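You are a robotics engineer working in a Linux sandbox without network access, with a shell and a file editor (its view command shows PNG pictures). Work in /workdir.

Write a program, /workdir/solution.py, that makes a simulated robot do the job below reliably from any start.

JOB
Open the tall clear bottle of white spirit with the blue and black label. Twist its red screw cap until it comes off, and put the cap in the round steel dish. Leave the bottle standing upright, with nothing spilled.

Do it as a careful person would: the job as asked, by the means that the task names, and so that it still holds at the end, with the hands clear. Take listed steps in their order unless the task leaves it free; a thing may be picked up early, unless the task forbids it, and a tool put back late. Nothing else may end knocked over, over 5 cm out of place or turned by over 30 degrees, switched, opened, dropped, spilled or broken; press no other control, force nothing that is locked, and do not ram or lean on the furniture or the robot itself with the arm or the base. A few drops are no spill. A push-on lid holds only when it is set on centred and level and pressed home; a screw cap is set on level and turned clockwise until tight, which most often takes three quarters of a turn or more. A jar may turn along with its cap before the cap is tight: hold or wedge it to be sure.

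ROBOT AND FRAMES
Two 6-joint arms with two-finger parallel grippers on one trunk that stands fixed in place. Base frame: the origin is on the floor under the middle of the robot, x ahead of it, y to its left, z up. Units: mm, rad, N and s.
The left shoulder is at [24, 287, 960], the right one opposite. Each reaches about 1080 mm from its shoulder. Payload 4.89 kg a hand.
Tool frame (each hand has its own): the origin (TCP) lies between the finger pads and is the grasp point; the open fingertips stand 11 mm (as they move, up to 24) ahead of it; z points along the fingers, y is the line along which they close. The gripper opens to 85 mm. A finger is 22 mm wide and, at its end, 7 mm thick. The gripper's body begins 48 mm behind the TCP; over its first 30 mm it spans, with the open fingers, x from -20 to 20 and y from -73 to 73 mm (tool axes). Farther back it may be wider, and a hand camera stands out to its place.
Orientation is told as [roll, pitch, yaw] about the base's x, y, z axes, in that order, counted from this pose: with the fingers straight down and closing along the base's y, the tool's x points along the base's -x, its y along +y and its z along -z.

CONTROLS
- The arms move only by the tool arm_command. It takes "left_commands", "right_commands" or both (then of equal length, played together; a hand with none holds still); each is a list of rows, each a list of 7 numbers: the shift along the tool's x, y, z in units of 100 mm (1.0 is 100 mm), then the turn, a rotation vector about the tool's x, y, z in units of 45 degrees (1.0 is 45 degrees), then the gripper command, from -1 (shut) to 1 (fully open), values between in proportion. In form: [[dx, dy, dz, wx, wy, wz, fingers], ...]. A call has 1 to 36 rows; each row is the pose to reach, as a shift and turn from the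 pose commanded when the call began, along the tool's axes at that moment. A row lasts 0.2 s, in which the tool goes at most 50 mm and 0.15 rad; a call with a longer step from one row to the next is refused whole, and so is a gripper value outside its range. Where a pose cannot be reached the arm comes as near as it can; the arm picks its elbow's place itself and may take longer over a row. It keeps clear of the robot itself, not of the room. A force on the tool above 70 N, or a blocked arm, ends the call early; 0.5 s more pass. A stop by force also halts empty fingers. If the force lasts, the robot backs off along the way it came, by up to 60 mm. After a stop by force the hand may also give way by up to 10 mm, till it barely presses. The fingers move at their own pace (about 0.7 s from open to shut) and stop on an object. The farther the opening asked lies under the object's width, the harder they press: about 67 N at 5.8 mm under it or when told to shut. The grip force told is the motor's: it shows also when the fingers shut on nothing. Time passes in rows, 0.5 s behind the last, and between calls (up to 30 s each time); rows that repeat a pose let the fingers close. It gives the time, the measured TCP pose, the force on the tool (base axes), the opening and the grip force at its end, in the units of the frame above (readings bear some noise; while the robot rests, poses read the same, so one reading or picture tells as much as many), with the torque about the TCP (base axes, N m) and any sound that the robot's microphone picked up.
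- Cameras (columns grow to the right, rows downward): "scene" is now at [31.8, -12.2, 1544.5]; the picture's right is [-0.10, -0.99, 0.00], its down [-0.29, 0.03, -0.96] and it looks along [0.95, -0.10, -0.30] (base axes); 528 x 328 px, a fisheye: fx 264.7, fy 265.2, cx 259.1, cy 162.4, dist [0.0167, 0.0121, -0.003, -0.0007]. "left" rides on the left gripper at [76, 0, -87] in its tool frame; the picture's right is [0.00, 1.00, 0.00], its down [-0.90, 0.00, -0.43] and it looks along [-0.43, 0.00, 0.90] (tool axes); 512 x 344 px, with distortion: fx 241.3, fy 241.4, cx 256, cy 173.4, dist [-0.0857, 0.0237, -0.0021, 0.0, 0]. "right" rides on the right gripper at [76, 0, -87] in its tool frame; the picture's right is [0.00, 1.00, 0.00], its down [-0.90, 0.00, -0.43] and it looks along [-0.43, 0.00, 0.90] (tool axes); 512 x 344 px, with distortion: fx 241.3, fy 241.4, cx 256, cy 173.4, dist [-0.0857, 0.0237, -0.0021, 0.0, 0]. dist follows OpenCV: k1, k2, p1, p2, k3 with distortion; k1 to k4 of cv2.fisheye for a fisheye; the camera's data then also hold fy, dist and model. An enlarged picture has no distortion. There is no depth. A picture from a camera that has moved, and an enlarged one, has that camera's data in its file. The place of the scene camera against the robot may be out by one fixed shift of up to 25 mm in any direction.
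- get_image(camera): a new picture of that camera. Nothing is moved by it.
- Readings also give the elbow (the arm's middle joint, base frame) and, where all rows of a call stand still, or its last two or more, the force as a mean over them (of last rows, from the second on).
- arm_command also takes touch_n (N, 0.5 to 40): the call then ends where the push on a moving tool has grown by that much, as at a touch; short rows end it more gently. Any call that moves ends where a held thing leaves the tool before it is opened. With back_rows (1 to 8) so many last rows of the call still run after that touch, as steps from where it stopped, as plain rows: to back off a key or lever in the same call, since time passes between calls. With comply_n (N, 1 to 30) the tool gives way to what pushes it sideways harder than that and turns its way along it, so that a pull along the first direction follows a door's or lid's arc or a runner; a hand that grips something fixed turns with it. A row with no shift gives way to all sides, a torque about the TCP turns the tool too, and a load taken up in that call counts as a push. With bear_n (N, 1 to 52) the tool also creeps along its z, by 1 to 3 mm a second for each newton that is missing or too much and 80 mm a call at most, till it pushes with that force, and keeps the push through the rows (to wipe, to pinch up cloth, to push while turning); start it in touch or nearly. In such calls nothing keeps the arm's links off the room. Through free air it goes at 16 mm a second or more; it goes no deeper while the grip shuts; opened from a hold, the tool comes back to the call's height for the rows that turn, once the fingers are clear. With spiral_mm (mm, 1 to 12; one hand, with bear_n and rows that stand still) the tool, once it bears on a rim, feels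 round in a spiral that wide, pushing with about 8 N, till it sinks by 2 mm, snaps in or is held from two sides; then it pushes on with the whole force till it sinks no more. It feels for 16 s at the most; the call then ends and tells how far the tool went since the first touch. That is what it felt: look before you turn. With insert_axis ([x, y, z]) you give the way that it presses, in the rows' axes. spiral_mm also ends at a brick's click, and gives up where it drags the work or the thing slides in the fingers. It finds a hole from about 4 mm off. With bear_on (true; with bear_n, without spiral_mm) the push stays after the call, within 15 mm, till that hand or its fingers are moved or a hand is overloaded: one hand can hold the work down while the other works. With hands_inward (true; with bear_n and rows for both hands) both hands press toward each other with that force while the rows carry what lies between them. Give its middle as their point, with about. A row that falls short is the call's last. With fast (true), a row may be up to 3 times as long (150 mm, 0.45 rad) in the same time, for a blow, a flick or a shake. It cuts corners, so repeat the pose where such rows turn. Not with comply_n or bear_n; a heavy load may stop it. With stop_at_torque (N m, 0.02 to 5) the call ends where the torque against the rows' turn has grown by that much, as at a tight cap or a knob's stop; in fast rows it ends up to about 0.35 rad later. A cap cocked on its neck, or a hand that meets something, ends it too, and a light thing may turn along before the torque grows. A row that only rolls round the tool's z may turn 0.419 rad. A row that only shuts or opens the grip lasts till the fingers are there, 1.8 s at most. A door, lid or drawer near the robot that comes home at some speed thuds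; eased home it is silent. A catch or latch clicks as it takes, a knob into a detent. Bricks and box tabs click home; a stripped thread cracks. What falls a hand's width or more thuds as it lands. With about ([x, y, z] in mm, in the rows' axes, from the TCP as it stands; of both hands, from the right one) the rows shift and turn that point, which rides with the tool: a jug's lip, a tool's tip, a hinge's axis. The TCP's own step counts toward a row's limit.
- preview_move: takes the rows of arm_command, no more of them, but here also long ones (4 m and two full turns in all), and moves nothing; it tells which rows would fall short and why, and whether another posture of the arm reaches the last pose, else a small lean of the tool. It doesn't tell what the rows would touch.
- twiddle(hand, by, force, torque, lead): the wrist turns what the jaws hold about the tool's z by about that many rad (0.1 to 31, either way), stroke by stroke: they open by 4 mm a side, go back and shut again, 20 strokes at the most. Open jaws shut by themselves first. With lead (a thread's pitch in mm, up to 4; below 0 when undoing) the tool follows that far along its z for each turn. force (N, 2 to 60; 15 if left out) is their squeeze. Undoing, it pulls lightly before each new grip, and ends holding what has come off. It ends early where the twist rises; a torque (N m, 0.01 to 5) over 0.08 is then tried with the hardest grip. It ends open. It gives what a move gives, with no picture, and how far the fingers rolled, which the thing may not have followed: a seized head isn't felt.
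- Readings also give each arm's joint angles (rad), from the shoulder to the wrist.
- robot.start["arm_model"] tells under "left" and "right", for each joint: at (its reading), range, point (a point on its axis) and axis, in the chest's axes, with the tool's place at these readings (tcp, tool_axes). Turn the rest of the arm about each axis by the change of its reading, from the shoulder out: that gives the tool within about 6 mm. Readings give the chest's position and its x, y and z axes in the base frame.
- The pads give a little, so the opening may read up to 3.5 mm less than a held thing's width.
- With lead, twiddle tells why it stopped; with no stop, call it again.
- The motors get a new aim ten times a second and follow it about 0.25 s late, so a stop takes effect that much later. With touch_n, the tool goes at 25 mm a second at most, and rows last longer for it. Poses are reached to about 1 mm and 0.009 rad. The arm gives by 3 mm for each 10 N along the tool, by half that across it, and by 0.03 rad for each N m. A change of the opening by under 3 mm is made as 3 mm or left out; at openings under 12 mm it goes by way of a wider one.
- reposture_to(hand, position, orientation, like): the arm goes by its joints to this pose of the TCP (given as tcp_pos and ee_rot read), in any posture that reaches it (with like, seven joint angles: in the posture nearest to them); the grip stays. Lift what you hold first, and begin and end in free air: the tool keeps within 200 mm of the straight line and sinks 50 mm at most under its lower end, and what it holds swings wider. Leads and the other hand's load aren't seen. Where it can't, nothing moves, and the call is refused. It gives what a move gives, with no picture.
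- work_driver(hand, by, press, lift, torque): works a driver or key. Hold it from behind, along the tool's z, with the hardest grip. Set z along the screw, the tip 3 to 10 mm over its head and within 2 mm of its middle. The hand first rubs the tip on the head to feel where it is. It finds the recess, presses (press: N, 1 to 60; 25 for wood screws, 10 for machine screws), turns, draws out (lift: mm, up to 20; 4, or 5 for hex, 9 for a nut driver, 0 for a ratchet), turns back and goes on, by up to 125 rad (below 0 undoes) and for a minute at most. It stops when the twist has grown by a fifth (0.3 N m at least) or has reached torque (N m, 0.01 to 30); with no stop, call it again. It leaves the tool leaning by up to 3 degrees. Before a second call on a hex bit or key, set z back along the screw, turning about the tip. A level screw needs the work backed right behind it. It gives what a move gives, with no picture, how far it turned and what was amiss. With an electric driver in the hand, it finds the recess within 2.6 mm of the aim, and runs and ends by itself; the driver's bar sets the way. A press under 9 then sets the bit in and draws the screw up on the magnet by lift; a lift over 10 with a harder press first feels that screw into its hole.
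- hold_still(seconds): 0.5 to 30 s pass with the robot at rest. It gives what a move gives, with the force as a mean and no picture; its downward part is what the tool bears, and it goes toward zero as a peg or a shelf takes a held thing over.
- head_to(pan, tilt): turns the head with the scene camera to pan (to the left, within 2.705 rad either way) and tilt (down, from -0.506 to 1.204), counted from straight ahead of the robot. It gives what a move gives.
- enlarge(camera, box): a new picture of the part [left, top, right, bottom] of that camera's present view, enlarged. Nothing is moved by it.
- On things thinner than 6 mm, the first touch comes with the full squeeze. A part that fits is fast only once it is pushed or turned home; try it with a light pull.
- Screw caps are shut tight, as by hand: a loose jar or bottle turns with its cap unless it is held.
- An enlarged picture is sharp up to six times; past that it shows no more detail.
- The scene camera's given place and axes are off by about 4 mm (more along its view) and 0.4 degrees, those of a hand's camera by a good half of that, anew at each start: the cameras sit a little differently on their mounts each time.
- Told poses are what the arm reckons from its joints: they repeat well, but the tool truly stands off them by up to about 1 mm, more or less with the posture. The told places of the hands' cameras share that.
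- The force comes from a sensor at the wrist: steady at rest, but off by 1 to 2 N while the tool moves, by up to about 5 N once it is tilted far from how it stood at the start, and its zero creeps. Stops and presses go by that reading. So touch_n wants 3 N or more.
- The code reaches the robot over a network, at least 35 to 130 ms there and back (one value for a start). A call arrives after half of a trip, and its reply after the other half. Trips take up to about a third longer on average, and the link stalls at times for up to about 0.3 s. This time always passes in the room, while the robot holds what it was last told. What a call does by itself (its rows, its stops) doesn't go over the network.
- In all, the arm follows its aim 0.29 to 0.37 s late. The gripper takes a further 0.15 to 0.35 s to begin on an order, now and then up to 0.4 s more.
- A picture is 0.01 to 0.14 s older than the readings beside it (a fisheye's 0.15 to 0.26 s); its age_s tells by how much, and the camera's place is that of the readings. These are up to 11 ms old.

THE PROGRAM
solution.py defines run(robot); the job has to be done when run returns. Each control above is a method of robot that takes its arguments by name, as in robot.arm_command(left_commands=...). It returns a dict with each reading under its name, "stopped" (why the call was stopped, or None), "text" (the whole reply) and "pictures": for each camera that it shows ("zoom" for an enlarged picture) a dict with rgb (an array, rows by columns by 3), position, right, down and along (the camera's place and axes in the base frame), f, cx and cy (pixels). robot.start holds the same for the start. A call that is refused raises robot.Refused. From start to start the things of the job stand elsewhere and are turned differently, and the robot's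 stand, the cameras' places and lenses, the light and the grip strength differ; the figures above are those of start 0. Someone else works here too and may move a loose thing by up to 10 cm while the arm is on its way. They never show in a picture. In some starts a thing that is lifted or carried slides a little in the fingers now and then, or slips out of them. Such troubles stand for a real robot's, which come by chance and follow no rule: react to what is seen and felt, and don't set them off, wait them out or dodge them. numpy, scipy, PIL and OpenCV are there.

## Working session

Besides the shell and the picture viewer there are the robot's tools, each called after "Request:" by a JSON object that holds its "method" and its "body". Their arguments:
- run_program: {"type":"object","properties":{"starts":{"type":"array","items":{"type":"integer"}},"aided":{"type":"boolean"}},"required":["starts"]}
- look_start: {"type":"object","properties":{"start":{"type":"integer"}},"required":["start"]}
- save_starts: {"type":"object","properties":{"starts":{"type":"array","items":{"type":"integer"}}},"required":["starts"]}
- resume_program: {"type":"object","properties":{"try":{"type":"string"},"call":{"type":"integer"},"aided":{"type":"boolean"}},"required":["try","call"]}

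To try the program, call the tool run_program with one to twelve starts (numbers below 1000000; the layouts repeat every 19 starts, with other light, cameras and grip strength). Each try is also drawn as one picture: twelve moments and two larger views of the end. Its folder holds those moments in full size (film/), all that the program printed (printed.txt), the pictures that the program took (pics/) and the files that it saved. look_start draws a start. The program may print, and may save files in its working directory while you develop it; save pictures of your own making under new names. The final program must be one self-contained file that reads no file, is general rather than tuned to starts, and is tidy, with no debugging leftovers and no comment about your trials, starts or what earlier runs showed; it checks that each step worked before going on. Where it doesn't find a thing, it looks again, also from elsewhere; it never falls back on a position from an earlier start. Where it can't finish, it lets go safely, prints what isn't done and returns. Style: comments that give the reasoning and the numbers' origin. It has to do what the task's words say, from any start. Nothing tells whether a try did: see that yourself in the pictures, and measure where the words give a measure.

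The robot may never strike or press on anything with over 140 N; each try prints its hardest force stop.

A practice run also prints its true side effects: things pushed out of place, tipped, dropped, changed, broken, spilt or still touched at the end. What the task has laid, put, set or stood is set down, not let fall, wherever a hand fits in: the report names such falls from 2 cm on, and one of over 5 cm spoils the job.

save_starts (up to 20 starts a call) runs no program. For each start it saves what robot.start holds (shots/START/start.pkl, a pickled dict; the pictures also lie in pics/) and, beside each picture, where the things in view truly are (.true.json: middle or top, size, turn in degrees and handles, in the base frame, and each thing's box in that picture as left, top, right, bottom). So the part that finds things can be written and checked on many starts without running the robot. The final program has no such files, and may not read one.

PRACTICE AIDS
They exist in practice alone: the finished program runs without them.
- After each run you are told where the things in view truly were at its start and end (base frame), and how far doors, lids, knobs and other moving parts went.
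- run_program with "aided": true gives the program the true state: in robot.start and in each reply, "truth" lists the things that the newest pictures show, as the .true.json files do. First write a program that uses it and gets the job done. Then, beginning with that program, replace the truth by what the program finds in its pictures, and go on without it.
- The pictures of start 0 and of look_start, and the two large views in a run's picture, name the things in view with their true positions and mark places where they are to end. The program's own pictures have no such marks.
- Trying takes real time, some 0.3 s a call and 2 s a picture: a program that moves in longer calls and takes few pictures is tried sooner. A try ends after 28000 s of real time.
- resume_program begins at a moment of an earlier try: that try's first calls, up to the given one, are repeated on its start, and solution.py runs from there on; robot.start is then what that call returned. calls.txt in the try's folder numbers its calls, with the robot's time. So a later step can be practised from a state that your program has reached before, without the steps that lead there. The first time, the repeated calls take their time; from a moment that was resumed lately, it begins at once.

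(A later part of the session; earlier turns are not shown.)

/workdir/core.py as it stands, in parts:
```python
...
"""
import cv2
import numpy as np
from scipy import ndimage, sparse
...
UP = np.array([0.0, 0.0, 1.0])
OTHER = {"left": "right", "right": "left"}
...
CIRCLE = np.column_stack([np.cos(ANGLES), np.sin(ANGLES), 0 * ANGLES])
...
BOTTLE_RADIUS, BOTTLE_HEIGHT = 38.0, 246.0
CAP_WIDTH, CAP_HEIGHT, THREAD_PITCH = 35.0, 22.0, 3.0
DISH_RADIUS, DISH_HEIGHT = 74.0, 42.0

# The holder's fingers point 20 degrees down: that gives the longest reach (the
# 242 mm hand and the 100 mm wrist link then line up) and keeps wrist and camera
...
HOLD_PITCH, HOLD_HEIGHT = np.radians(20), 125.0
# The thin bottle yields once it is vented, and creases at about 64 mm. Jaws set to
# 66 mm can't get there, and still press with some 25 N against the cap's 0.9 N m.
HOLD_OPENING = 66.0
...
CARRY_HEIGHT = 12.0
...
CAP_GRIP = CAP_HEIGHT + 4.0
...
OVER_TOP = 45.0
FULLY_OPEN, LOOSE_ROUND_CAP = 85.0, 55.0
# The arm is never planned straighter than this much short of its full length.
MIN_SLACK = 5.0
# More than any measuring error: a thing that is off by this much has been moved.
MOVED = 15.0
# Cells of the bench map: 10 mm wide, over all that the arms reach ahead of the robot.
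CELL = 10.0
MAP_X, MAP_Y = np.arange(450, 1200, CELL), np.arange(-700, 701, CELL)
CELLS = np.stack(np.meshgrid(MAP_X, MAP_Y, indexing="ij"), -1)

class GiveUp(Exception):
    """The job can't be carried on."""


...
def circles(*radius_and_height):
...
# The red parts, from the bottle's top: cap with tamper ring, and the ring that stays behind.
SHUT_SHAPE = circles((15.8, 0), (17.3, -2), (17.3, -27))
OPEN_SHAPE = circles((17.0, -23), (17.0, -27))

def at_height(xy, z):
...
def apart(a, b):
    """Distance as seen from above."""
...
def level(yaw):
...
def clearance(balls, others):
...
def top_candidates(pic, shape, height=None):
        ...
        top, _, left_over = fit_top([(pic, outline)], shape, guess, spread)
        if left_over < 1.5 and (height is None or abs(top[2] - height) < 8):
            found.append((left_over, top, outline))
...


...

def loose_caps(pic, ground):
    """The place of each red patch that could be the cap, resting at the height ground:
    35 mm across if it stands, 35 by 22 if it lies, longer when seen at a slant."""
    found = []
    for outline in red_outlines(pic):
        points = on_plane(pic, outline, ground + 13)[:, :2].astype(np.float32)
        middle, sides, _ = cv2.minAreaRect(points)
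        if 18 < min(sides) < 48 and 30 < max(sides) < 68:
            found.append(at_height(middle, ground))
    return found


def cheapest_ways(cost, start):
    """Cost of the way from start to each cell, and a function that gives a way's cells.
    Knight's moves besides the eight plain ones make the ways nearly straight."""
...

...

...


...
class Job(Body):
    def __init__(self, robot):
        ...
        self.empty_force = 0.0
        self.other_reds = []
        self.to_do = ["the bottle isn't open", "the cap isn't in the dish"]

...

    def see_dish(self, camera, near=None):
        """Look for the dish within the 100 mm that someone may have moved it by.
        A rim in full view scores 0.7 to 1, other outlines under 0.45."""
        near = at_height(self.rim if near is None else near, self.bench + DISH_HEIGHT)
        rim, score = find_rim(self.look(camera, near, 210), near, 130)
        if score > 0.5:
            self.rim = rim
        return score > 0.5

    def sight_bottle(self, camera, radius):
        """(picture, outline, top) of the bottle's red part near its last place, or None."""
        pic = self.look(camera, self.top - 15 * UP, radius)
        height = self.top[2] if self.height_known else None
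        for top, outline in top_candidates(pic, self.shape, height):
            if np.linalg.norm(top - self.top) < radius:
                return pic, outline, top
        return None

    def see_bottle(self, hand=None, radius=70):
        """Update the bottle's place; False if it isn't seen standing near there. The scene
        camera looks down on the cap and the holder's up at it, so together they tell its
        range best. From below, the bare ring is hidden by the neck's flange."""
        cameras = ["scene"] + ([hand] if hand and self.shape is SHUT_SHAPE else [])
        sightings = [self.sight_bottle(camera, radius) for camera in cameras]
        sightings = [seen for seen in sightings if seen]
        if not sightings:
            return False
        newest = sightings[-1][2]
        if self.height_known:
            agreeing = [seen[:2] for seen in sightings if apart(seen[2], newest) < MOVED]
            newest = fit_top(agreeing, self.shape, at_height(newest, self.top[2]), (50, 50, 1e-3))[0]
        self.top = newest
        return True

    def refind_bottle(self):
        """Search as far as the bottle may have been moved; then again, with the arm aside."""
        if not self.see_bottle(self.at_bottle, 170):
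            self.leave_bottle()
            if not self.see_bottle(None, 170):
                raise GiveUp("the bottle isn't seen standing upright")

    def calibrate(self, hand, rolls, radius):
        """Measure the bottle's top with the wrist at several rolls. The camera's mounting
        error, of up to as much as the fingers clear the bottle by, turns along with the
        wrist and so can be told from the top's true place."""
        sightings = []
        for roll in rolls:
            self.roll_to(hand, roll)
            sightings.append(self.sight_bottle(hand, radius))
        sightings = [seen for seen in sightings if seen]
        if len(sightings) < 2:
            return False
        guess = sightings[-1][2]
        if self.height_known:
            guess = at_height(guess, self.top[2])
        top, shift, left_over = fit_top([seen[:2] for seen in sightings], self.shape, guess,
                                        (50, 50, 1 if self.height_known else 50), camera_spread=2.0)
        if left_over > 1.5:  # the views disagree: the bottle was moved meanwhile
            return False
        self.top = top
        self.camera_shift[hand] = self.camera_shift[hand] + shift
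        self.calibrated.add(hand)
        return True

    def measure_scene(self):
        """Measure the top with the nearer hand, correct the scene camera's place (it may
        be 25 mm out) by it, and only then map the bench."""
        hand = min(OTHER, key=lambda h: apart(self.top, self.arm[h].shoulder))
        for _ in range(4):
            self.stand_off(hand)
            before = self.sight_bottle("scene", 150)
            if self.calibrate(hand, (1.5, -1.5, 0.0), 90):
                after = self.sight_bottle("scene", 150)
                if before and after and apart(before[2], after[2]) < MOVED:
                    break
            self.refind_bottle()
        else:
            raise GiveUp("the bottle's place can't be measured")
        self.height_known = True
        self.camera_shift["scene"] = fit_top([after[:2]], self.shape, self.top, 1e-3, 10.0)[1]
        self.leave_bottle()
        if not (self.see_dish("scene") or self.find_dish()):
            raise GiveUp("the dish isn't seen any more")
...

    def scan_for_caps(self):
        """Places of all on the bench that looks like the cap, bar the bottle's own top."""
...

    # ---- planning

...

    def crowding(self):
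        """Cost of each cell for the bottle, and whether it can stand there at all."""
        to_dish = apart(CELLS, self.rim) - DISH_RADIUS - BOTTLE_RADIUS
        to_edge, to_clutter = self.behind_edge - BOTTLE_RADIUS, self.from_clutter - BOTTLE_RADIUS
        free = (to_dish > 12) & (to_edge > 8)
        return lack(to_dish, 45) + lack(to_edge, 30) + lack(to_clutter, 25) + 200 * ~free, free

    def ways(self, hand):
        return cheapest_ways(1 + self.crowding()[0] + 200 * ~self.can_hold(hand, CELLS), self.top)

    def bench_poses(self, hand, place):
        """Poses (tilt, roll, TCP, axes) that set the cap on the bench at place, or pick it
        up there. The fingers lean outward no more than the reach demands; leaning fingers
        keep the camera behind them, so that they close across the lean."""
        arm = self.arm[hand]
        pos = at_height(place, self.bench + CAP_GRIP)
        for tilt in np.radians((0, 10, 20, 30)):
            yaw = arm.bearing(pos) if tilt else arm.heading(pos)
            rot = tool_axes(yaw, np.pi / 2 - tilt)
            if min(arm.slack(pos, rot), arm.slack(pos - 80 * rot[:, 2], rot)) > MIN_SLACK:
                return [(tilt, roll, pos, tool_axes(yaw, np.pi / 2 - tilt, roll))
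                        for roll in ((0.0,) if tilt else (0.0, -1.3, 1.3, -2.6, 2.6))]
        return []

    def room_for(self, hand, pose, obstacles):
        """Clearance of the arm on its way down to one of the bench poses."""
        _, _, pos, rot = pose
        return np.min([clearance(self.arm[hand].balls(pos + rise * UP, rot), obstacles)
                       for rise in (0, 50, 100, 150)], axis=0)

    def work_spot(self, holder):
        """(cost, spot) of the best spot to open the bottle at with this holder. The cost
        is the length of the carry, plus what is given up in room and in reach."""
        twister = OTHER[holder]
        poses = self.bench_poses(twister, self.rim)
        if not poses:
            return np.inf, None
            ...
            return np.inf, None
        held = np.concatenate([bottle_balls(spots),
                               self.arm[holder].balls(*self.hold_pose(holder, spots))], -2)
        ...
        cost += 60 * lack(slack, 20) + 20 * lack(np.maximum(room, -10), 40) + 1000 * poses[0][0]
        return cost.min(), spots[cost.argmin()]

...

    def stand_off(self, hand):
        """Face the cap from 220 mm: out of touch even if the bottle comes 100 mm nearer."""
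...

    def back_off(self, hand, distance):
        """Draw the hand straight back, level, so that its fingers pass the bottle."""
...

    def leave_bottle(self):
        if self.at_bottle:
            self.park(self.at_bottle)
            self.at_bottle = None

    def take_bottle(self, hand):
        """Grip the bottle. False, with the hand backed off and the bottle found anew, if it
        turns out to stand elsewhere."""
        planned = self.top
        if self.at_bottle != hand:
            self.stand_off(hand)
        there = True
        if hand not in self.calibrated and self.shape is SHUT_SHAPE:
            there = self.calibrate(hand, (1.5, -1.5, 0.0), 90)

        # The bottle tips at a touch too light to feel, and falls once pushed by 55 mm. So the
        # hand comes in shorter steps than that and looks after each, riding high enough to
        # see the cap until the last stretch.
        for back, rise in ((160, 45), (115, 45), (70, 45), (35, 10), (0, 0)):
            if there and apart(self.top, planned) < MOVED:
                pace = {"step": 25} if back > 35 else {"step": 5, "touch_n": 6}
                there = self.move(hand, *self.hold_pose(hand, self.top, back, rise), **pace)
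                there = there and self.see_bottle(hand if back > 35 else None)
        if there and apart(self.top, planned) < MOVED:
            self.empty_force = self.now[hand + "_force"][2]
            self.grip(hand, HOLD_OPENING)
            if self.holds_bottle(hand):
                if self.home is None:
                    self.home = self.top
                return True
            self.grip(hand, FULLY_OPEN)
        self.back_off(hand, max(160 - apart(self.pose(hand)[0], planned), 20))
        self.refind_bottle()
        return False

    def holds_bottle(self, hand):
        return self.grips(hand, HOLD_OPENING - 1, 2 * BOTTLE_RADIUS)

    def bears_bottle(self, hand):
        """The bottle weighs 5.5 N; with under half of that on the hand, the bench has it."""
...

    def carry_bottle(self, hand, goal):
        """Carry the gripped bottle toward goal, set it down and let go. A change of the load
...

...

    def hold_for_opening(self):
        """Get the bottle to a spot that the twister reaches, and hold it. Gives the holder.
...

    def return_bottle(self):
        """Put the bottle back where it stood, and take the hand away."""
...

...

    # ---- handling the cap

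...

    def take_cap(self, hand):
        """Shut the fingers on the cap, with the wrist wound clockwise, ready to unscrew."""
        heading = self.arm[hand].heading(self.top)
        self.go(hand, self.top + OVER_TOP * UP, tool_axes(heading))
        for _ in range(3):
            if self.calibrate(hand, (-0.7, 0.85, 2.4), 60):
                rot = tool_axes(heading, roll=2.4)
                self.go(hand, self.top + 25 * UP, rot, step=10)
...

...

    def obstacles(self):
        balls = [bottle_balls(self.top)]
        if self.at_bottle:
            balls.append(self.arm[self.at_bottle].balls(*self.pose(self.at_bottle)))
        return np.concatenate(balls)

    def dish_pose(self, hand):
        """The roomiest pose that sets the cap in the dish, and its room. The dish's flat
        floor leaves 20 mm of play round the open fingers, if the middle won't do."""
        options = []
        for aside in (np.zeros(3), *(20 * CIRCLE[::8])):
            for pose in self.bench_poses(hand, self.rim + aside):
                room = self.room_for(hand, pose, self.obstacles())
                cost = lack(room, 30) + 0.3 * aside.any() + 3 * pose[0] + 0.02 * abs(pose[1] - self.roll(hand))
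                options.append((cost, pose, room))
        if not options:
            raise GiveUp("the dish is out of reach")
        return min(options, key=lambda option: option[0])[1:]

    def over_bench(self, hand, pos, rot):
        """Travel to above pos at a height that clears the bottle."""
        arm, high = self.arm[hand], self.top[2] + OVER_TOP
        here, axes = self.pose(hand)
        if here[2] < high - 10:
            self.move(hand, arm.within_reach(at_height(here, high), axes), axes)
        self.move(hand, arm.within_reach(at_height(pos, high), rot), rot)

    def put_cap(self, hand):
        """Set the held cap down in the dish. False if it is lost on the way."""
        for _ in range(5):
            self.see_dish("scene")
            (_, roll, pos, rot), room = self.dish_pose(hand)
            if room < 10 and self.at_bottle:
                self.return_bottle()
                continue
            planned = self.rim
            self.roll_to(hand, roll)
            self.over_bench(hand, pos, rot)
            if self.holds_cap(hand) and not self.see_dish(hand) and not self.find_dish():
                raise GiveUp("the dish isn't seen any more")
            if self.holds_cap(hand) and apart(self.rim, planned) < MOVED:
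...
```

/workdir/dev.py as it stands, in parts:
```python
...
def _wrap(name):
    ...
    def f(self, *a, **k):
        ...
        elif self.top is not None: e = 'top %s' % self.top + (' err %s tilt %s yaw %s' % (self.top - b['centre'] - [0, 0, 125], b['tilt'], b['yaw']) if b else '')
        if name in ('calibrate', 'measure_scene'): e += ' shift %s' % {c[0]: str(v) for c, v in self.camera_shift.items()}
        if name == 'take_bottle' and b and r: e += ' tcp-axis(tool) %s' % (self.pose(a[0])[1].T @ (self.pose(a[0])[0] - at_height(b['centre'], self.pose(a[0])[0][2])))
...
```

```bash
cd /workdir && python3 - <<'EOF'
s=open('core.py').read()
def rep(a,b):
    global s
    assert s.count(a)==1,(s.count(a),a)
    s=s.replace(a,b)
def between(a,b,new):
    global s
    i=s.index(a); j=s.index(b,i) if b else len(s); s=s[:i]+new+s[j:]

rep("import cv2\n","from contextlib import suppress\n\nimport cv2\n")
rep("DISH_RADIUS, DISH_HEIGHT = 74.0, 42.0","DISH_RADIUS, DISH_HEIGHT, DISH_FLOOR = 74.0, 42.0, 14.0")
between("# The holder's fingers point 20","# The thin bottle yields",'''# The holder's fingers point 20 degrees down, which gives the longest reach. They grip the
# straight wall above the centre of gravity, high enough for the wrist to clear the dish.
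HOLD_PITCH, HOLD_HEIGHT = np.radians(20), 133.0
''')
rep("OPEN_SHAPE = circles((17.0, -23), (17.0, -27))","OPEN_SHAPE = circles((17.3, -23), (17.3, -28.3))")
rep("SHUT_SHAPE = circles((15.8, 0), (17.3, -2), (17.3, -27))","SHUT_SHAPE = circles((15.8, 0), (17.3, -2), (17.3, -25))")
rep("if left_over < 1.5 and (height","if left_over < GOOD_FIT and (height")
rep("MOVED = 15.0\n","MOVED = 15.0\n# A cap in full view fits its silhouette to 0.3 mm or so; a partly hidden one doesn't.\nGOOD_FIT = 0.8\n")

between("def loose_caps(","def cheapest_ways(",'''def loose_caps(pic, ground):
    """The place of each red patch that could be the cap, resting at the height ground. From
    any side it looks 22 to 41 mm across, and somewhat longer with its reflection."""
    found = []
    for outline in red_outlines(pic):
        middle, sides, _ = cv2.minAreaRect(outline.astype(np.float32))
        place = on_plane(pic, np.array(middle), ground + 14)
        sides = np.array(sides) * ((place - pic["position"]) @ pic["along"]) / pic["f"]
        if 17 < sides.min() < 48 and 28 < sides.max() < 65:
            found.append(at_height(place, ground))
    return found


''')

rep('''        self.other_reds = []
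''','''        self.other_reds = []  # what lay on the bench and looked like the cap from the outset
        self.loose_cap = None  # where the cap lies, if it got away
''')
rep('''["the bottle isn't open", "the cap isn't in the dish"]''','''["the bottle isn't open", "the cap isn't in the dish"]''')

between("    def see_dish(","    def refind_bottle(",'''    def see_dish(self, camera, near=None):
        """Look for the dish within the 100 mm that someone may have moved it by. A rim in
        full view scores 0.7 to 1. One that is half hidden scores no better than the robot's
        round grey wrist does, so that only counts where the dish is known to be."""
        near = at_height(self.rim if near is None else near, self.bench + DISH_HEIGHT)
        rim, score = find_rim(self.look(camera, near, 210), near, 130)
        if score > 0.65 and not self.behind_arm(rim, camera):
            self.rim = rim
            return True
        return score > 0.45 and self.rim is not None and apart(rim, self.rim) < MOVED

    def behind_arm(self, place, camera):
        eye = self.view(camera)["position"]
        line = as_balls([(eye + share * (place - eye), 0) for share in np.linspace(0, 1, 50)])
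        return any(clearance(line, self.arm[hand].balls(*self.pose(hand))) < 0
                   for hand in OTHER if hand != camera)

    def sight_bottle(self, camera, rise=0.0):
        """(picture, outline, top) of the bottle's red part near its last place, or None.
        The scene camera covers all that the bottle may have been moved by."""
        top, radius = self.top + rise * UP, 160 if camera == "scene" else 80
        pic = self.look(camera, top - 15 * UP, radius)
        for found, outline in top_candidates(pic, self.shape, top[2] if self.height_known else None):
            if np.linalg.norm(found - top) < radius:
                return pic, outline, found
        return None

    def see_bottle(self, hand=None):
        """Update the bottle's place; False if it isn't seen standing near there. The scene
        camera looks down on the cap and the holder's up at it, so together they tell its
        range best. From below, the bare ring is hidden by the neck's flange."""
        cameras = ["scene"] + ([hand] if hand and self.shape is SHUT_SHAPE else [])
        sightings = [seen for seen in map(self.sight_bottle, cameras) if seen]
        if not sightings:
            return False
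        newest = sightings[-1][2]
        if self.height_known:
            agreeing = [seen[:2] for seen in sightings if apart(seen[2], newest) < MOVED]
            newest = fit_top(agreeing, self.shape, at_height(newest, self.top[2]), (50, 50, 1e-3))[0]
        self.top = newest
        return True

''')
between("    def refind_bottle(","    def measure_scene(",'''    def refind_bottle(self):
        """See the bottle stand; if need be, with the arm out of the way."""
        if not self.see_bottle(self.at_bottle):
            self.leave_bottle()
            if not self.see_bottle():
                raise GiveUp("the bottle isn't seen standing upright")

    def calibrate(self, hand, sightings):
        """Fit the bottle's top to a hand's sightings from several poses. The camera's mounting
        error, of up to as much as the fingers clear the bottle by, turns along with the
        hand and so can be told from the top's true place."""
        if sum(seen is None for seen in sightings) > 1:
            return False
        sightings = [seen for seen in sightings if seen]
        guess, spread = sightings[-1][2], 50
        if self.height_known:
            guess, spread = at_height(guess, self.top[2]), (50, 50, 1e-3)
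        top, shift, left_over = fit_top([seen[:2] for seen in sightings], self.shape, guess, spread, 4.0)
        if left_over > GOOD_FIT:  # the views disagree: the bottle was moved meanwhile
            return False
        self.top = top
        self.camera_shift[hand] = self.camera_shift[hand] + shift
        self.calibrated.add(hand)
        return True

    def calibrate_from_side(self, hand):
        """Two opposite rolls cancel the camera's error across the fingers, and two ways of
        facing the cap, 63 degrees apart, the one along them."""
        sightings = []
        for swing, rolls in ((-0.55, (1.5, -1.5)), (0.55, (-1.5, 1.5)), (0.0, (0.0,))):
            self.stand_off(hand, swing, rolls[0])
            for roll in rolls:
                if roll != rolls[0]:
                    self.roll_to(hand, roll)
                sightings.append(self.sight_bottle(hand))
        return self.calibrate(hand, sightings)

    def calibrate_from_above(self, hand):
        """Three rolls a third of a turn apart, ending wound clockwise, ready to unscrew."""
        sightings = []
        for roll in (WOUND_UP - 4.2, WOUND_UP - 2.1, WOUND_UP):
            self.roll_to(hand, roll)
            sightings.append(self.sight_bottle(hand))
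        return self.calibrate(hand, sightings)

''')
rep("# The arm is never planned","# Roll of the twister's wrist as it takes the cap: 0.2 rad inside the range that twiddle uses.\nWOUND_UP = 2.4\n# The arm is never planned")
between("            self.stand_off(hand)\n            before","            self.refind_bottle()\n        else:",'''            before = self.sight_bottle("scene")
            if self.calibrate_from_side(hand):
                self.leave_bottle()
                after = self.sight_bottle("scene")
                if before and after and apart(before[2], after[2]) < MOVED:
                    break
''')
rep('''10.0)[1]
        self.leave_bottle()
''','''10.0)[1]
''')
between("    def scan_for_caps(","    # ---- planning",'''    def caps_in_view(self, camera, centre, radius):
        """Places of all on the bench that looks like the cap, bar the bottle's own top."""
        pic = self.look(camera, at_height(centre, self.bench), radius)
        top = on_plane(pic, project(pic, self.top - 20 * UP), self.bench)
        return [cap for cap in loose_caps(pic, self.ground(centre)) if apart(cap, top) > 50]

    def scan_for_caps(self):
        return [cap for y in np.arange(-600, 601, 300)
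                for cap in self.caps_in_view("scene", (self.rim[0] + 30, y), 250)]

    def ground(self, place):
        return self.bench + DISH_FLOOR * (apart(place, self.rim) < DISH_RADIUS - 15)

''')
between("    def crowding(","    def ways(",'''    def crowding(self):
        """Cost of each cell for the bottle, and whether it can stand there at all."""
        to_things = apart(CELLS, self.rim) - DISH_RADIUS - BOTTLE_RADIUS
        if self.loose_cap is not None:
            to_things = np.minimum(to_things, apart(CELLS, self.loose_cap) - CAP_WIDTH / 2 - BOTTLE_RADIUS)
        to_edge, to_clutter = self.behind_edge - BOTTLE_RADIUS, self.from_clutter - BOTTLE_RADIUS
        free = (to_things > 12) & (to_edge > 8)
        return lack(to_things, 45) + lack(to_edge, 30) + lack(to_clutter, 25) + 200 * ~free, free

''')
between("    def bench_poses(","    def work_spot(",'''    def bench_poses(self, hand, place):
        """Poses (lean, roll, TCP, axes) that set the cap down at place, or pick it up there.
        The fingers lean outward no more than the reach demands; leaning fingers keep the
        camera behind them, so that they close across the lean."""
        arm = self.arm[hand]
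        pos = at_height(place, self.ground(place) + CAP_GRIP)
        for lean in np.radians((0, 10, 20, 30, 40)):
            yaw = arm.bearing(pos) if lean else arm.heading(pos)
            rot = tool_axes(yaw, np.pi / 2 - lean)
            if min(arm.slack(pos, rot), arm.slack(pos - 80 * rot[:, 2], rot)) > MIN_SLACK:
                return [(lean, roll, pos, tool_axes(yaw, np.pi / 2 - lean, roll))
                        for roll in ((0.0,) if lean else np.linspace(-2.6, 2.6, 9))]
        return []

    def high_over(self, hand, pos, rot):
        """A place above pos, as far as the reach goes, at a height that clears the bottle."""
        return self.arm[hand].within_reach(at_height(pos, self.top[2] + OVER_TOP), rot)

    def room_for(self, hand, pose, obstacles):
        """Clearance of the arm on its way down to one of the bench poses."""
        _, _, pos, rot = pose
        close = pos - 80 * rot[:, 2]
        way = np.vstack([np.linspace(self.high_over(hand, pos, rot), close, 4), (close + pos) / 2, pos])
        return np.min([clearance(balls, obstacles) for balls in self.arm[hand].balls(way, rot)], axis=0)

''')
between("        held = np.concatenate([bottle_balls(spots),","        return cost.min(), spots",'''        by_bottle, by_holder = (
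            np.max([self.room_for(twister, pose, balls) for pose in poses[::2]], axis=0)
            for balls in (bottle_balls(spots), self.arm[holder].balls(*self.hold_pose(holder, spots))))
        # A holder that is in the twister's way only has to let go for a while.
        cost += 60 * lack(slack, 20) + 40 * lack(by_bottle, 40) + np.minimum(20 * lack(by_holder, 40), 150)
        cost += 1000 * poses[0][0]
''')
between("    def stand_off(","    def back_off(",'''    def stand_off(self, hand, swing=0.0, roll=0.0):
        """Face the cap from 220 mm: out of touch even if the bottle comes 100 mm nearer."""
        if self.at_bottle != hand:
            self.leave_bottle()
        self.at_bottle = hand
        yaw = self.arm[hand].bearing(self.top) + swing
        rot = tool_axes(yaw, HOLD_PITCH, roll)
        self.go(hand, self.arm[hand].within_reach(self.top - 220 * level(yaw) + 10 * UP, rot), rot)

''')
between("    def leave_bottle(","    def holds_bottle(",'''    def leave_bottle(self):
        """Take the hand away from the bottle; if it grips, it lets go first."""
        if self.at_bottle and self.opening[self.at_bottle] < FULLY_OPEN:
            self.release_bottle(self.at_bottle)
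        if self.at_bottle:
            self.park(self.at_bottle)
            self.at_bottle = None

    def take_bottle(self, hand):
        """Grip the bottle. False, with the hand backed off and the bottle found anew, if it
        turns out to stand elsewhere."""
        planned, there = self.top, True
        if hand not in self.calibrated and self.shape is SHUT_SHAPE:
            there = self.calibrate_from_side(hand)
        elif self.at_bottle != hand:
            self.stand_off(hand)

        # The bottle tips at a touch too light to feel, and falls once pushed by 55 mm. So the
        # hand comes in shorter steps than that and looks after each, riding high enough to
        # see the cap until the last stretch.
        self.see_bottle()
        for back, rise in ((160, 40), (115, 40), (70, 40), (35, 10), (0, 0)):
            if there and apart(self.top, planned) < MOVED:
                pace = {"step": 25} if back > 35 else {"step": 5, "touch_n": 6}
                there = self.move(hand, *self.hold_pose(hand, self.top, back, rise), **pace)
                self.see_bottle(hand if back > 35 else None)
        if there and apart(self.top, planned) < MOVED:
            self.empty_force = self.now[hand + "_force"][2]
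            self.grip(hand, HOLD_OPENING)
            if self.holds_bottle(hand):
                if self.home is None:
                    self.home = self.top
                return True
            self.grip(hand, FULLY_OPEN)
        self.back_off(hand, max(160 - apart(self.pose(hand)[0], planned), 20))
        self.refind_bottle()
        return False

''')
between("    def carry_bottle(","    def hold_for_opening(",'''    def leans_in_hand(self):
        """Whether the carried bottle's top is off its place by more than 6 degrees give."""
        seen = self.sight_bottle("scene", CARRY_HEIGHT)
        return seen is not None and apart(seen[2], self.top) > 12

    def carry_bottle(self, hand, goal):
        """Carry the gripped bottle toward goal, set it down and let go. A change of the load
        stops the hand. If the bottle has slid or leans in the fingers, the carry ends
        there, and the caller takes it anew."""
        self.move(hand, self.pose(hand)[0] + CARRY_HEIGHT * UP, step=4)
        stops = 0
        while stops < 3 and apart(self.top, goal) > 3 and self.bears_bottle(hand) and not self.leans_in_hand():
            rim, before = self.rim, self.top
            if self.see_dish("scene") and apart(self.rim, rim) > MOVED:
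                break
            way = self.ways(hand)[1](goal)
            further = way[(apart(way, self.top) > 55) & (apart(way, goal) > 20)]
            stage = further[0] if len(further) else goal
            went = self.move(hand, *self.hold_pose(hand, stage, rise=CARRY_HEIGHT), step=5, touch_n=4)
            pos, rot = self.pose(hand)
            self.top = at_height(pos + 2 * rot[:, 2], self.top[2])
            stops += not went or apart(self.top, before) < 3
        self.release_bottle(hand)

    def release_bottle(self, hand):
        """Lower the bottle till the bench takes its weight, open, back off and see it stand."""
        for _ in range(3):
            self.move(hand, at_height(self.pose(hand)[0], self.bench + HOLD_HEIGHT - 4), step=2, touch_n=4)
            if not self.bears_bottle(hand):
                break
        self.grip(hand, FULLY_OPEN)
        self.back_off(hand, 140)
        self.refind_bottle()

''')
between("    def return_bottle(","    # ---- handling the cap",'''    def return_bottle(self, hands=OTHER):
        """Put the bottle back where it stood, with one of these hands, and take that away."""
        for _ in range(20):
            self.see_dish("scene")
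            goal, hand = self.home_spot(), self.at_bottle
            gripping = hand is not None and self.holds_bottle(hand)
            if apart(self.top, goal) < MOVED:
                self.leave_bottle()
                if apart(self.top, goal) < 2 * MOVED:
                    return
                continue
            near_first = sorted(hands, key=lambda h: (h != hand, -self.hold_slack(h, goal)))
            hand = next((h for h in near_first if self.can_hold(h, self.top) and self.can_hold(h, goal)), None)
            if hand is None:
                hand = next((h for h in near_first if self.can_hold(h, self.top)), None)
                if hand is None or OTHER[hand] not in hands or not self.can_hold(OTHER[hand], goal):
                    break
                goal = self.handover_spot(hand, OTHER[hand])
            if (gripping and hand == self.at_bottle) or self.take_bottle(hand):
                self.carry_bottle(hand, goal)
        raise GiveUp("the bottle can't be put back")

    def home_spot(self):
        """The bottle's own place, or the nearest one that is free of the dish, and that leaves
        a hand's room round a loose cap."""
        def clear(places):
            by_cap = self.loose_cap is None or apart(places, self.loose_cap) > 150
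            return by_cap & (apart(places, self.rim) > DISH_RADIUS + BOTTLE_RADIUS + 8)

        if clear(self.home):
            return self.home
        crowding, free = self.crowding()
        free &= clear(CELLS) & (self.can_hold("left", CELLS) | self.can_hold("right", CELLS))
        cost = apart(CELLS, self.home) + 0.2 * apart(CELLS, self.top) + crowding
        return at_height(CELLS[free][cost[free].argmin()], self.top[2])

''')
rep('''        """Shut the fingers on the cap, with the wrist wound clockwise, ready to unscrew."""
''','''        """Measure the cap from above, come down round it and shut the fingers."""
''')
rep("if self.calibrate(hand, (-0.7, 0.85, 2.4), 60):","if self.calibrate_from_above(hand):")
rep("rot = tool_axes(heading, roll=2.4)","rot = tool_axes(heading, roll=WOUND_UP)")

between("    def obstacles(",None,'''    def obstacles(self):
        balls = [bottle_balls(self.top)]
        if self.at_bottle:
            balls.append(self.arm[self.at_bottle].balls(*self.pose(self.at_bottle)))
        return np.concatenate(balls)

    def best_pose(self, hand, place, play=0.0):
        """The roomiest bench pose at place, or within play of it, and its room (None, and no
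        room, if it is out of reach). Close to the dish's wall, the fingers close along it."""
        outward = at_height(place - self.rim, 0.0)
        to_wall = abs(np.linalg.norm(outward) - DISH_RADIUS)
        best = np.inf, None, -np.inf
        for aside in (np.zeros(3), *(play * CIRCLE[::8] if play else ())):
            for pose in self.bench_poses(hand, place + aside):
                lean, roll, _, rot = pose
                room = self.room_for(hand, pose, self.obstacles())
                cost = (lack(room, 30) + 0.3 * aside.any() + 3 * lean + 0.02 * abs(roll - self.roll(hand))
                        + 0.05 * abs(rot[:, 1] @ outward) * (to_wall < 60))
                best = min(best, (cost, pose, room), key=lambda option: option[0])
        return best[1:]

    def pose_with_room(self, hand, place, play=0.0):
        """A bench pose at place that nothing is in the way of. To make room, first the holder
        leaves, and then the bottle is put back or aside."""
        pose, room = self.best_pose(hand, place, play)
        if pose and room < 10:
            self.leave_bottle()
            pose, room = self.best_pose(hand, place, play)
        if pose and room < 10:
            self.move(hand, self.arm[hand].within_reach(self.pose(hand)[0] + 50 * UP, self.pose(hand)[1]))
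            self.return_bottle([OTHER[hand]] if self.holds_cap(hand) else OTHER)
            pose, room = self.best_pose(hand, place, play)
        return pose if room > 0 else None

    def rise(self, hand):
        """Up from the bench, to a height that clears the bottle."""
        pos, rot = self.pose(hand)
        if pos[2] < self.top[2] + OVER_TOP - 10:
            self.move(hand, self.high_over(hand, pos, rot), rot)

    def travel(self, hand, pose):
        """Go over a bench pose, at a height that clears the bottle."""
        _, roll, pos, rot = pose
        self.rise(hand)
        self.roll_to(hand, roll)
        self.move(hand, self.high_over(hand, pos, rot), rot)

    def withdraw(self, hand):
        self.rise(hand)
        self.park(hand)
        self.grip(hand, FULLY_OPEN)

    def put_cap(self, hand):
        """Set the held cap down in the dish, and see it there. False if it is lost."""
        for _ in range(6):
            self.see_dish("scene")
            pose = self.pose_with_room(hand, self.rim, play=20)  # the flat floor is that much wider
            if pose is None:
                raise GiveUp("the hand can't get to the dish")
            pos, rot, planned = *pose[2:], self.rim
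            self.travel(hand, pose)
            if not self.see_dish(hand):
                self.leave_bottle()
                if not (self.see_dish(hand) or self.see_dish("scene") or self.find_dish()):
                    raise GiveUp("the dish isn't seen any more")
            if self.holds_cap(hand) and apart(self.rim, planned) < MOVED:
                # A last look from 80 mm, where the cap is still well over the rim.
                pos, planned = pos + self.rim - planned, self.rim
                self.move(hand, pos - 80 * rot[:, 2], rot)
                self.see_dish(hand)
            if not self.holds_cap(hand):
                return False
            if apart(self.rim, planned) < MOVED:
                self.set_cap_down(hand, pos, rot)
                return self.cap_in_dish(hand)
        raise GiveUp("the dish doesn't stay in one place")

    def set_cap_down(self, hand, pos, rot):
        """Feel for the ground over the last 20 mm, and only then open."""
        self.move(hand, pos - 20 * rot[:, 2], rot, step=15)
        self.move(hand, pos + 20 * rot[:, 2], rot, step=3, touch_n=4)
        self.grip(hand, LOOSE_ROUND_CAP)
        self.move(hand, pos - 80 * rot[:, 2], rot, step=20)

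    def find_cap(self, camera, near):
        """The place of the loose cap close to near, or None."""
        found = [cap for cap in self.caps_in_view(camera, near, 110) if apart(cap, near) < 100]
        return min(found, key=lambda cap: apart(cap, near), default=None)

    def cap_in_dish(self, camera):
        self.see_dish(camera)
        cap = self.find_cap(camera, self.rim)
        return cap is not None and apart(cap, self.rim) < DISH_RADIUS - 15

    def search_cap(self):
        """The place of a cap that got away, or None. If the scene camera doesn't show it, the
        hands look from above, into the dish and behind the bottle."""
        def nearest_new(caps):
            new = [cap for cap in caps if all(apart(cap, red) > 30 for red in self.other_reds)]
            return min(new, key=lambda cap: apart(cap, self.top), default=None)

        self.leave_bottle()
        found = nearest_new(self.scan_for_caps())
        for place in (self.rim, self.top):
            for hand in sorted(OTHER, key=lambda h: apart(place, self.arm[h].shoulder)):
                if found is None:
                    yaw = self.arm[hand].bearing(place)
                    rot = tool_axes(yaw)
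                    self.go(hand, self.high_over(hand, place - 60 * level(yaw), rot), rot)
                    found = nearest_new(self.caps_in_view(hand, place + 60 * level(yaw), 400))
                    self.park(hand)
        return found

    def pick_up_cap(self):
        """Pick up the loose cap, with a hand that reaches the dish too. Gives it, or None."""
        hands = [hand for hand in OTHER if self.bench_poses(hand, self.loose_cap) and self.bench_poses(hand, self.rim)]
        if not hands:
            return None
        hand = min(hands, key=lambda h: apart(self.loose_cap, self.arm[h].shoulder))
        for _ in range(4):
            pose = self.pose_with_room(hand, self.loose_cap)
            if pose is None:
                break
            pos, rot, planned = *pose[2:], self.loose_cap
            self.grip(hand, LOOSE_ROUND_CAP)
            self.travel(hand, pose)
            self.move(hand, pos - 80 * rot[:, 2], rot)
            self.loose_cap = self.find_cap(hand, planned)
            if self.loose_cap is None:
                break
            if apart(self.loose_cap, planned) < MOVED:
                pos = at_height(self.loose_cap, pos[2])
                self.move(hand, pos - 45 * rot[:, 2], rot, step=15)
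                if not self.move(hand, pos, rot, step=3, touch_n=4):
                    self.move(hand, self.pose(hand)[0] - 4 * rot[:, 2], rot)  # shutting fingers grow longer
                self.grip(hand, 0.0)
                self.move(hand, pos - 80 * rot[:, 2], rot, step=15)
                if self.holds_cap(hand):
                    self.loose_cap = None
                    return hand
            self.rise(hand)
        self.withdraw(hand)
        return None

    def deliver_cap(self, hand):
        """Get the cap into the dish, picking it up again if it slips out. True once it is in."""
        for _ in range(5):
            if hand:
                placed = self.holds_cap(hand) and self.put_cap(hand)
                self.withdraw(hand)
                if placed:
                    return True
            self.loose_cap = self.search_cap()
            if self.loose_cap is None:
                return False
            hand = self.pick_up_cap()
        return self.loose_cap is not None and apart(self.loose_cap, self.rim) < DISH_RADIUS - 15

    # ---- the whole job

    def do(self):
        self.survey()
        self.measure_scene()
        twister = OTHER[self.hold_for_opening()]
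        self.open_bottle(twister)
        self.to_do.remove(NOT_OPEN)
        if self.deliver_cap(twister):
            self.to_do.remove(NOT_IN_DISH)
        self.loose_cap = None if NOT_IN_DISH not in self.to_do else self.loose_cap
        self.return_bottle()

    def let_go(self):
        """Set down what is held and take the hands away, as far as that goes."""
        for hand in OTHER:
            with suppress(GiveUp, self.robot.Refused):
                if hand == self.at_bottle or self.top is None:
                    continue
                if self.shape is OPEN_SHAPE and self.holds_cap(hand):
                    self.lay_cap_aside(hand)
                self.grip(hand, FULLY_OPEN)
                self.withdraw(hand)
        with suppress(GiveUp, self.robot.Refused):
            self.leave_bottle()

    def lay_cap_aside(self, hand):
        spots = CELLS[(self.crowding()[0] == 0) & (apart(CELLS, self.top) > 150)]
        for spot in sorted(spots, key=lambda spot: apart(spot, self.arm[hand].shoulder))[:50:5]:
            pose, room = self.best_pose(hand, at_height(spot, self.bench))
            if room > 10:
                self.travel(hand, pose)
                self.set_cap_down(hand, *pose[2:])
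                return


def run(robot):
    job = Job(robot)
    try:
        job.do()
    except (GiveUp, robot.Refused) as reason:
        job.let_go()
        job.to_do.append(str(reason))
    if job.home is not None and apart(job.top, job.home) > 50:
        job.to_do.append("the bottle isn't back in its place")
    if job.to_do:
        print(f"Not done: {'; '.join(job.to_do)}.")
    else:
        print("Done: the cap is in the dish, and the open bottle stands in its place.")
''')
rep('''["the bottle isn't open", "the cap isn't in the dish"]''','[NOT_OPEN, NOT_IN_DISH]')
rep('''

class GiveUp(''','''
NOT_OPEN, NOT_IN_DISH = "the bottle isn't open", "the cap isn't in the dish"


class GiveUp(''')
rep('''            self.to_do.remove(NOT_IN_DISH)
        self.loose_cap = None if NOT_IN_DISH not in self.to_do else self.loose_cap
''','''            self.to_do.remove(NOT_IN_DISH)
            self.loose_cap = None
''')
open('core.py','w').write(s)
d=open('dev.py').read()
d=d.replace("dish_pose","best_pose search_cap leans_in_hand").replace("if name in ('calibrate', 'measure_scene')","if name == 'calibrate': a = a[:1]\n        if name in ('calibrate', 'measure_scene')")
open('dev.py','w').write(d)
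EOF
cat core.py dev.py > solution.py; python3 -m pyflakes core.py 2>&1 | head; cat > t10.py <<'EOF'
import sys; sys.path.insert(0,'/workdir')
from core import *
import kin,time
np.set_printoptions(precision=0,suppress=True,linewidth=200)
class R: pass
for i in range(19):
    r=R(); r.start=kin.load(i); j=Job(r); T=kin.truth(i)
    j.top=np.array(T['white spirit bottle']['centre'])+[0,0,125.]; j.rim=at_height(T['steel parts dish']['centre'],842)
    ed={4:665,11:665,8:762,17:762,12:712}.get(i,712); j.behind_edge=CELLS[...,0]-ed; j.from_clutter=j.behind_edge*0+100
    t=time.time(); o=[(h[0],'%.0f'%w[0],None if w[1] is None else str(w[1][:2])) for h in OTHER if j.can_hold(h,j.top) for w in [j.work_spot(h)]]
    print(i,j.top[:2],j.rim[:2],*o,'%.1f'%(time.time()-t))
EOF
python3 t10.py | grep -E "^(1|4|6|9|10|15) "
```

```text
python3.13: No module named pyflakes
1 [848. 130.] [ 823. -143.] ('l', '545', '[770.   0.]') ('r', '653', '[830. 150.]') 0.1
4 [ 909. -102.] [748.  32.] ('l', '546', '[ 830. -150.]') ('r', '748', '[830. 170.]') 0.2
6 [961.  75.] [ 815. -131.] ('l', '680', '[770.  10.]') ('r', '779', '[830. 150.]') 0.1
9 [831. 148.] [ 848. -228.] ('l', '498', '[780. -30.]') ('r', '676', '[831. 148.]') 0.1
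10 [822. 148.] [800. -54.] ('l', '912', '[ 850. -210.]') ('r', '455', '[822. 148.]') 0.1
15 [1013.  -83.] [ 804. -108.] ('l', '692', '[ 860. -260.]') ('r', '920', '[830. 150.]') 0.1
```

Request:
{"method": "run_program", "body": {"starts": [4,7,8,10,11,15], "aided": true}}

```text
start 4: the program ran to its end; ended at 240 s after 214 calls; force stops 0; side effects: none; picture: runs/014_start4/film.png
truly, at the start (base frame, mm): white spirit bottle middle [909.0, -102.0, 921.0], turned -167.0 degrees; steel parts dish middle [748.0, 32.0, 821.0], turned 21.0 degrees
truly, at the end (base frame, mm): white spirit bottle middle [907.0, -103.0, 921.0], turned -174.0 degrees; steel parts dish middle [748.0, 32.0, 821.0], turned 21.0 degrees
truly, parts that move: spare bar clamp pad slides from -3 (shut) to 28 (open) mm: 0 at the start, 0 to 0 on the way, 0 at the end; spare bar clamp jaw slides from 30 (shut) to 325 (open) mm: 60 at the start, 60 to 60 on the way, 60 at the end; spare bar clamp clutch lever turns from 0 (shut) to 14 (open) degrees: -0 at the start, -0 to -0 on the way, -0 at the end; spare bar clamp screw handle turns from -432 (shut) to 4032 (open) degrees: 0 at the start, 0 to 0 on the way, 0 at the end; bar clamp screw handle turns from -432 (shut) to 4032 (open) degrees: 0 at the start, 0 to 0 on the way, 0 at the end; bar clamp jaw slides from 30 (shut) to 325 (open) mm: 122.5 at the start, 122.5 to 122.5 on the way, 122.5 at the end; bar clamp clutch lever turns from 0 (shut) to 14 (open) degrees: -0 at the start, -0 to -0 on the way, -0 at the end; bar clamp pad slides from -3 (shut) to 28 (open) mm: 0 at the start, 0 to 0 on the way, 0 at the end
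Done: the cap is in the dish, and the open bottle stands in its place.

start 7: the program ran to its end; ended at 134 s after 116 calls; force stops 0; side effects: none; picture: runs/014_start7/film.png
truly, at the start (base frame, mm): white spirit bottle middle [808.0, 15.0, 921.0], turned 3.0 degrees; steel parts dish middle [826.0, -364.0, 821.0], turned 98.0 degrees; lid middle [808.0, 15.0, 1035.0], turned 3.0 degrees
truly, at the end (base frame, mm): white spirit bottle middle [809.0, 15.0, 921.0], turned 3.0 degrees; steel parts dish middle [826.0, -364.0, 821.0], turned 98.0 degrees
truly, parts that move: spare bar clamp pad slides from -3 (shut) to 28 (open) mm: 0 at the start, 0 to 0 on the way, 0 at the end; spare bar clamp screw handle turns from -432 (shut) to 4032 (open) degrees: 0 at the start, 0 to 0 on the way, 0 at the end; spare bar clamp clutch lever turns from 0 (shut) to 14 (open) degrees: -0 at the start, -0 to -0 on the way, -0 at the end; spare bar clamp jaw slides from 30 (shut) to 325 (open) mm: 60 at the start, 60 to 60 on the way, 60 at the end; bar clamp screw handle turns from -432 (shut) to 4032 (open) degrees: 0 at the start, 0 to 0 on the way, 0 at the end; bar clamp clutch lever turns from 0 (shut) to 14 (open) degrees: -0 at the start, -0 to -0 on the way, -0 at the end
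Done: the cap is in the dish, and the open bottle stands in its place.

start 8: the program ran to its end; ended at 150 s after 133 calls; force stops 0; side effects: none; picture: runs/014_start8/film.png
truly, at the start (base frame, mm): white spirit bottle middle [885.0, 79.0, 921.0], turned 33.0 degrees; steel parts dish middle [884.0, -386.0, 821.0], turned 53.0 degrees
truly, at the end (base frame, mm): white spirit bottle middle [889.0, 77.0, 921.0], turned 31.0 degrees; steel parts dish middle [884.0, -386.0, 821.0], turned 53.0 degrees
truly, parts that move: spare bar clamp screw handle turns from -432 (shut) to 4032 (open) degrees: 0 at the start, 0 to 0 on the way, 0 at the end; spare bar clamp pad slides from -3 (shut) to 28 (open) mm: 0 at the start, 0 to 0 on the way, 0 at the end; spare bar clamp clutch lever turns from 0 (shut) to 14 (open) degrees: -0 at the start, -0 to -0 on the way, -0 at the end; spare bar clamp jaw slides from 30 (shut) to 325 (open) mm: 60 at the start, 60 to 60 on the way, 60 at the end; bar clamp screw handle turns from -432 (shut) to 4032 (open) degrees: 0 at the start, 0 to 0 on the way, 0 at the end; bar clamp jaw slides from 30 (shut) to 325 (open) mm: 122.5 at the start, 122.5 to 122.5 on the way, 122.5 at the end
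Done: the cap is in the dish, and the open bottle stands in its place.

start 10: the program ran to its end; ended at 121 s after 92 calls; force stops 0; side effects: none; picture: runs/014_start10/film.png
truly, at the start (base frame, mm): white spirit bottle middle [822.0, 148.0, 921.0], turned -83.0 degrees; steel parts dish middle [800.0, -54.0, 821.0], turned -100.0 degrees; lid middle [822.0, 148.0, 1035.0], turned -83.0 degrees
truly, at the end (base frame, mm): white spirit bottle middle [822.0, 150.0, 921.0], turned -83.0 degrees; steel parts dish middle [800.0, -54.0, 821.0], turned -100.0 degrees
truly, parts that move: spare bar clamp screw handle turns from -432 (shut) to 4032 (open) degrees: 0 at the start, 0 to 0 on the way, 0 at the end; spare bar clamp clutch lever turns from 0 (shut) to 14 (open) degrees: -0 at the start, -0 to -0 on the way, -0 at the end; spare bar clamp jaw slides from 30 (shut) to 325 (open) mm: 60 at the start, 60 to 60 on the way, 60 at the end; spare bar clamp pad slides from -3 (shut) to 28 (open) mm: 0 at the start, 0 to 0 on the way, 0 at the end; bar clamp screw handle turns from -432 (shut) to 4032 (open) degrees: 0 at the start, 0 to 0 on the way, 0 at the end
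Done: the cap is in the dish, and the open bottle stands in its place.

start 11: the program ran to its end; ended at 106 s after 83 calls; force stops 0; side effects: none; picture: runs/014_start11/film.png
truly, at the start (base frame, mm): white spirit bottle middle [725.0, 42.0, 921.0], turned -16.0 degrees; steel parts dish middle [813.0, -270.0, 821.0], turned 123.0 degrees
truly, at the end (base frame, mm): white spirit bottle middle [725.0, 42.0, 921.0], turned -16.0 degrees; steel parts dish middle [813.0, -270.0, 821.0], turned 123.0 degrees
truly, parts that move: spare bar clamp pad slides from -3 (shut) to 28 (open) mm: 0 at the start, 0 to 0 on the way, 0 at the end; spare bar clamp screw handle turns from -432 (shut) to 4032 (open) degrees: 0 at the start, 0 to 0 on the way, 0 at the end; spare bar clamp clutch lever turns from 0 (shut) to 14 (open) degrees: -0 at the start, -0 to -0 on the way, -0 at the end; spare bar clamp jaw slides from 30 (shut) to 325 (open) mm: 60 at the start, 60 to 60 on the way, 60 at the end; bar clamp screw handle turns from -432 (shut) to 4032 (open) degrees: 0 at the start, 0 to 0 on the way, 0 at the end; bar clamp pad slides from -3 (shut) to 28 (open) mm: 0 at the start, 0 to 0 on the way, 0 at the end; bar clamp clutch lever turns from 0 (shut) to 14 (open) degrees: -0 at the start, -0 to -0 on the way, -0 at the end; bar clamp jaw slides from 30 (shut) to 325 (open) mm: 122.5 at the start, 122.5 to 122.5 on the way, 122.5 at the end
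Done: the cap is in the dish, and the open bottle stands in its place.

start 15: the program ran to its end; ended at 289 s after 324 calls; force stops 0; side effects: spirit was pushed out of place; picture: runs/014_start15/film.png
truly, at the start (base frame, mm): white spirit bottle middle [1013.0, -83.0, 921.0], turned -101.0 degrees; steel parts dish middle [804.0, -108.0, 821.0], turned 170.0 degrees
truly, at the end (base frame, mm): white spirit bottle middle [910.0, -231.0, 921.0], turned -111.0 degrees; steel parts dish middle [804.0, -108.0, 821.0], turned 170.0 degrees
truly, parts that move: spare bar clamp pad slides from -3 (shut) to 28 (open) mm: 0 at the start, 0 to 0 on the way, 0 at the end; spare bar clamp jaw slides from 30 (shut) to 325 (open) mm: 60 at the start, 60 to 60 on the way, 60 at the end; spare bar clamp clutch lever turns from 0 (shut) to 14 (open) degrees: -0 at the start, -0 to -0 on the way, -0 at the end; spare bar clamp screw handle turns from -432 (shut) to 4032 (open) degrees: 0 at the start, 0 to 0 on the way, 0 at the end; bar clamp screw handle turns from -432 (shut) to 4032 (open) degrees: 0 at the start, 0 to 0 on the way, 0 at the end; bar clamp clutch lever turns from 0 (shut) to 14 (open) degrees: -0 at the start, -0 to -0 on the way, -0 at the end; bar clamp jaw slides from 30 (shut) to 325 (open) mm: 122.5 at the start, 122.5 to 122.5 on the way, 122.5 at the end; caliper slider slides from 0 (shut) to 150 (open) mm: 0 at the start, 0 to 0 on the way, 0 at the end
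Not done: the bottle isn't open; the cap isn't in the dish; got no hold of the bottle; the bottle isn't back in its place.
```

```bash
cd /workdir && cat > sm.py <<'EOF'
import sys,glob,re,numpy as np
def nums(s): return [float(x) for x in re.findall(r'-?\d+\.?\d*',s)]
for d in sorted(glob.glob(f'runs/{sys.argv[1]}_start*'),key=lambda d:int(d.split('start')[1])):
    L=[re.sub(' +',' ',l).replace('[ ','[').replace(' ]',']').strip() for l in open(d+'/log.txt')]
    o=[]; de=[]
    for l in L:
        m=re.match(r'#(\d+) (\w+)\((.*?)\) -> (\S+)',l)
        if not m: continue
        n,f,a,r=m.groups(); e=re.search(r'err (\[.*?\])',l); e=e.group(1) if e else ''
        if f=='calibrate': o.append(f'cal{a[0]}{"" if r=="True" else "!"}{e}')
        if f=='take_bottle':
            t=re.search(r'tool\) (\[.*?\])',l); o.append('take'+a[0]+(('(%.0f)'%nums(t.group(1))[2] if t else '') if r=='True' else f'!#{n}'))
        if f=='carry_bottle': o.append('carry')
        if f=='leans_in_hand' and r=='True': o.append(f'LEAN#{n}')
        if f=='see_dish' and e: de.append(np.linalg.norm(nums(e)))
        if f=='see_bottle' and r=='False': o.append(f'blind#{n}')
        if f=='open_bottle': o.append('OPEN')
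        if f=='put_cap': o.append(f'PUT={r[0]}'+(l[l.index(' lid'):] if ' lid' in l else ''))
        if f in('search_cap','pick_up_cap','let_go'): o.append(f'{f}={r}#{n}')
    print(d[5:],' '.join(o),'| dish err %.0f'%max(de,default=0))
EOF
python3 sm.py 014
```

```text
014_start4 calr[0.8 0.3 0.2] call[0.6 0.5 0.2] takel(-2) LEAN#63 carry takel(1) carry takel(1) carry takel(-3) calr[0. -0. -0.8] OPEN PUT=T lid [750.0, 34.0, 825.0] 0 taker(2) carry taker(2) carry | dish err 7
014_start7 call[-0.3 0.2 0.7] takel(-3) carry takel(-3) calr[0.6 -2.1 -0.3] OPEN PUT=T lid [828.0, -366.0, 825.0] 0 carry | dish err 7
014_start8 call[-0.6 -0.2 0.1] takel(-2) carry takel(-6) calr[-0.1 -3. -0.9] OPEN PUT=T lid [886.0, -389.0, 825.0] 0 carry | dish err 22
014_start10 call[-0. 0.9 -0.6] calr[-0.1 0.3 -0.6] taker(-2) call[0.9 1.7 -1.6] OPEN PUT=T lid [782.0, -54.0, 825.0] 0 | dish err 8
014_start11 call[-0.2 -0.4 0.4] takel(-2) calr[-0. -0.2 -0.6] OPEN PUT=T lid [814.0, -272.0, 825.0] 0 | dish err 22
014_start15 calr[-0.3 0.9 0.3] call[0.9 0.5 0.3] takel(-3) LEAN#69 carry takel!#80 takel!#100 takel!#120 takel!#140 takel!#160 takel!#180 takel!#200 takel!#220 takel!#240 takel!#260 takel!#280 takel!#300 takel!#320 let_go=None#324 | dish err 16
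```

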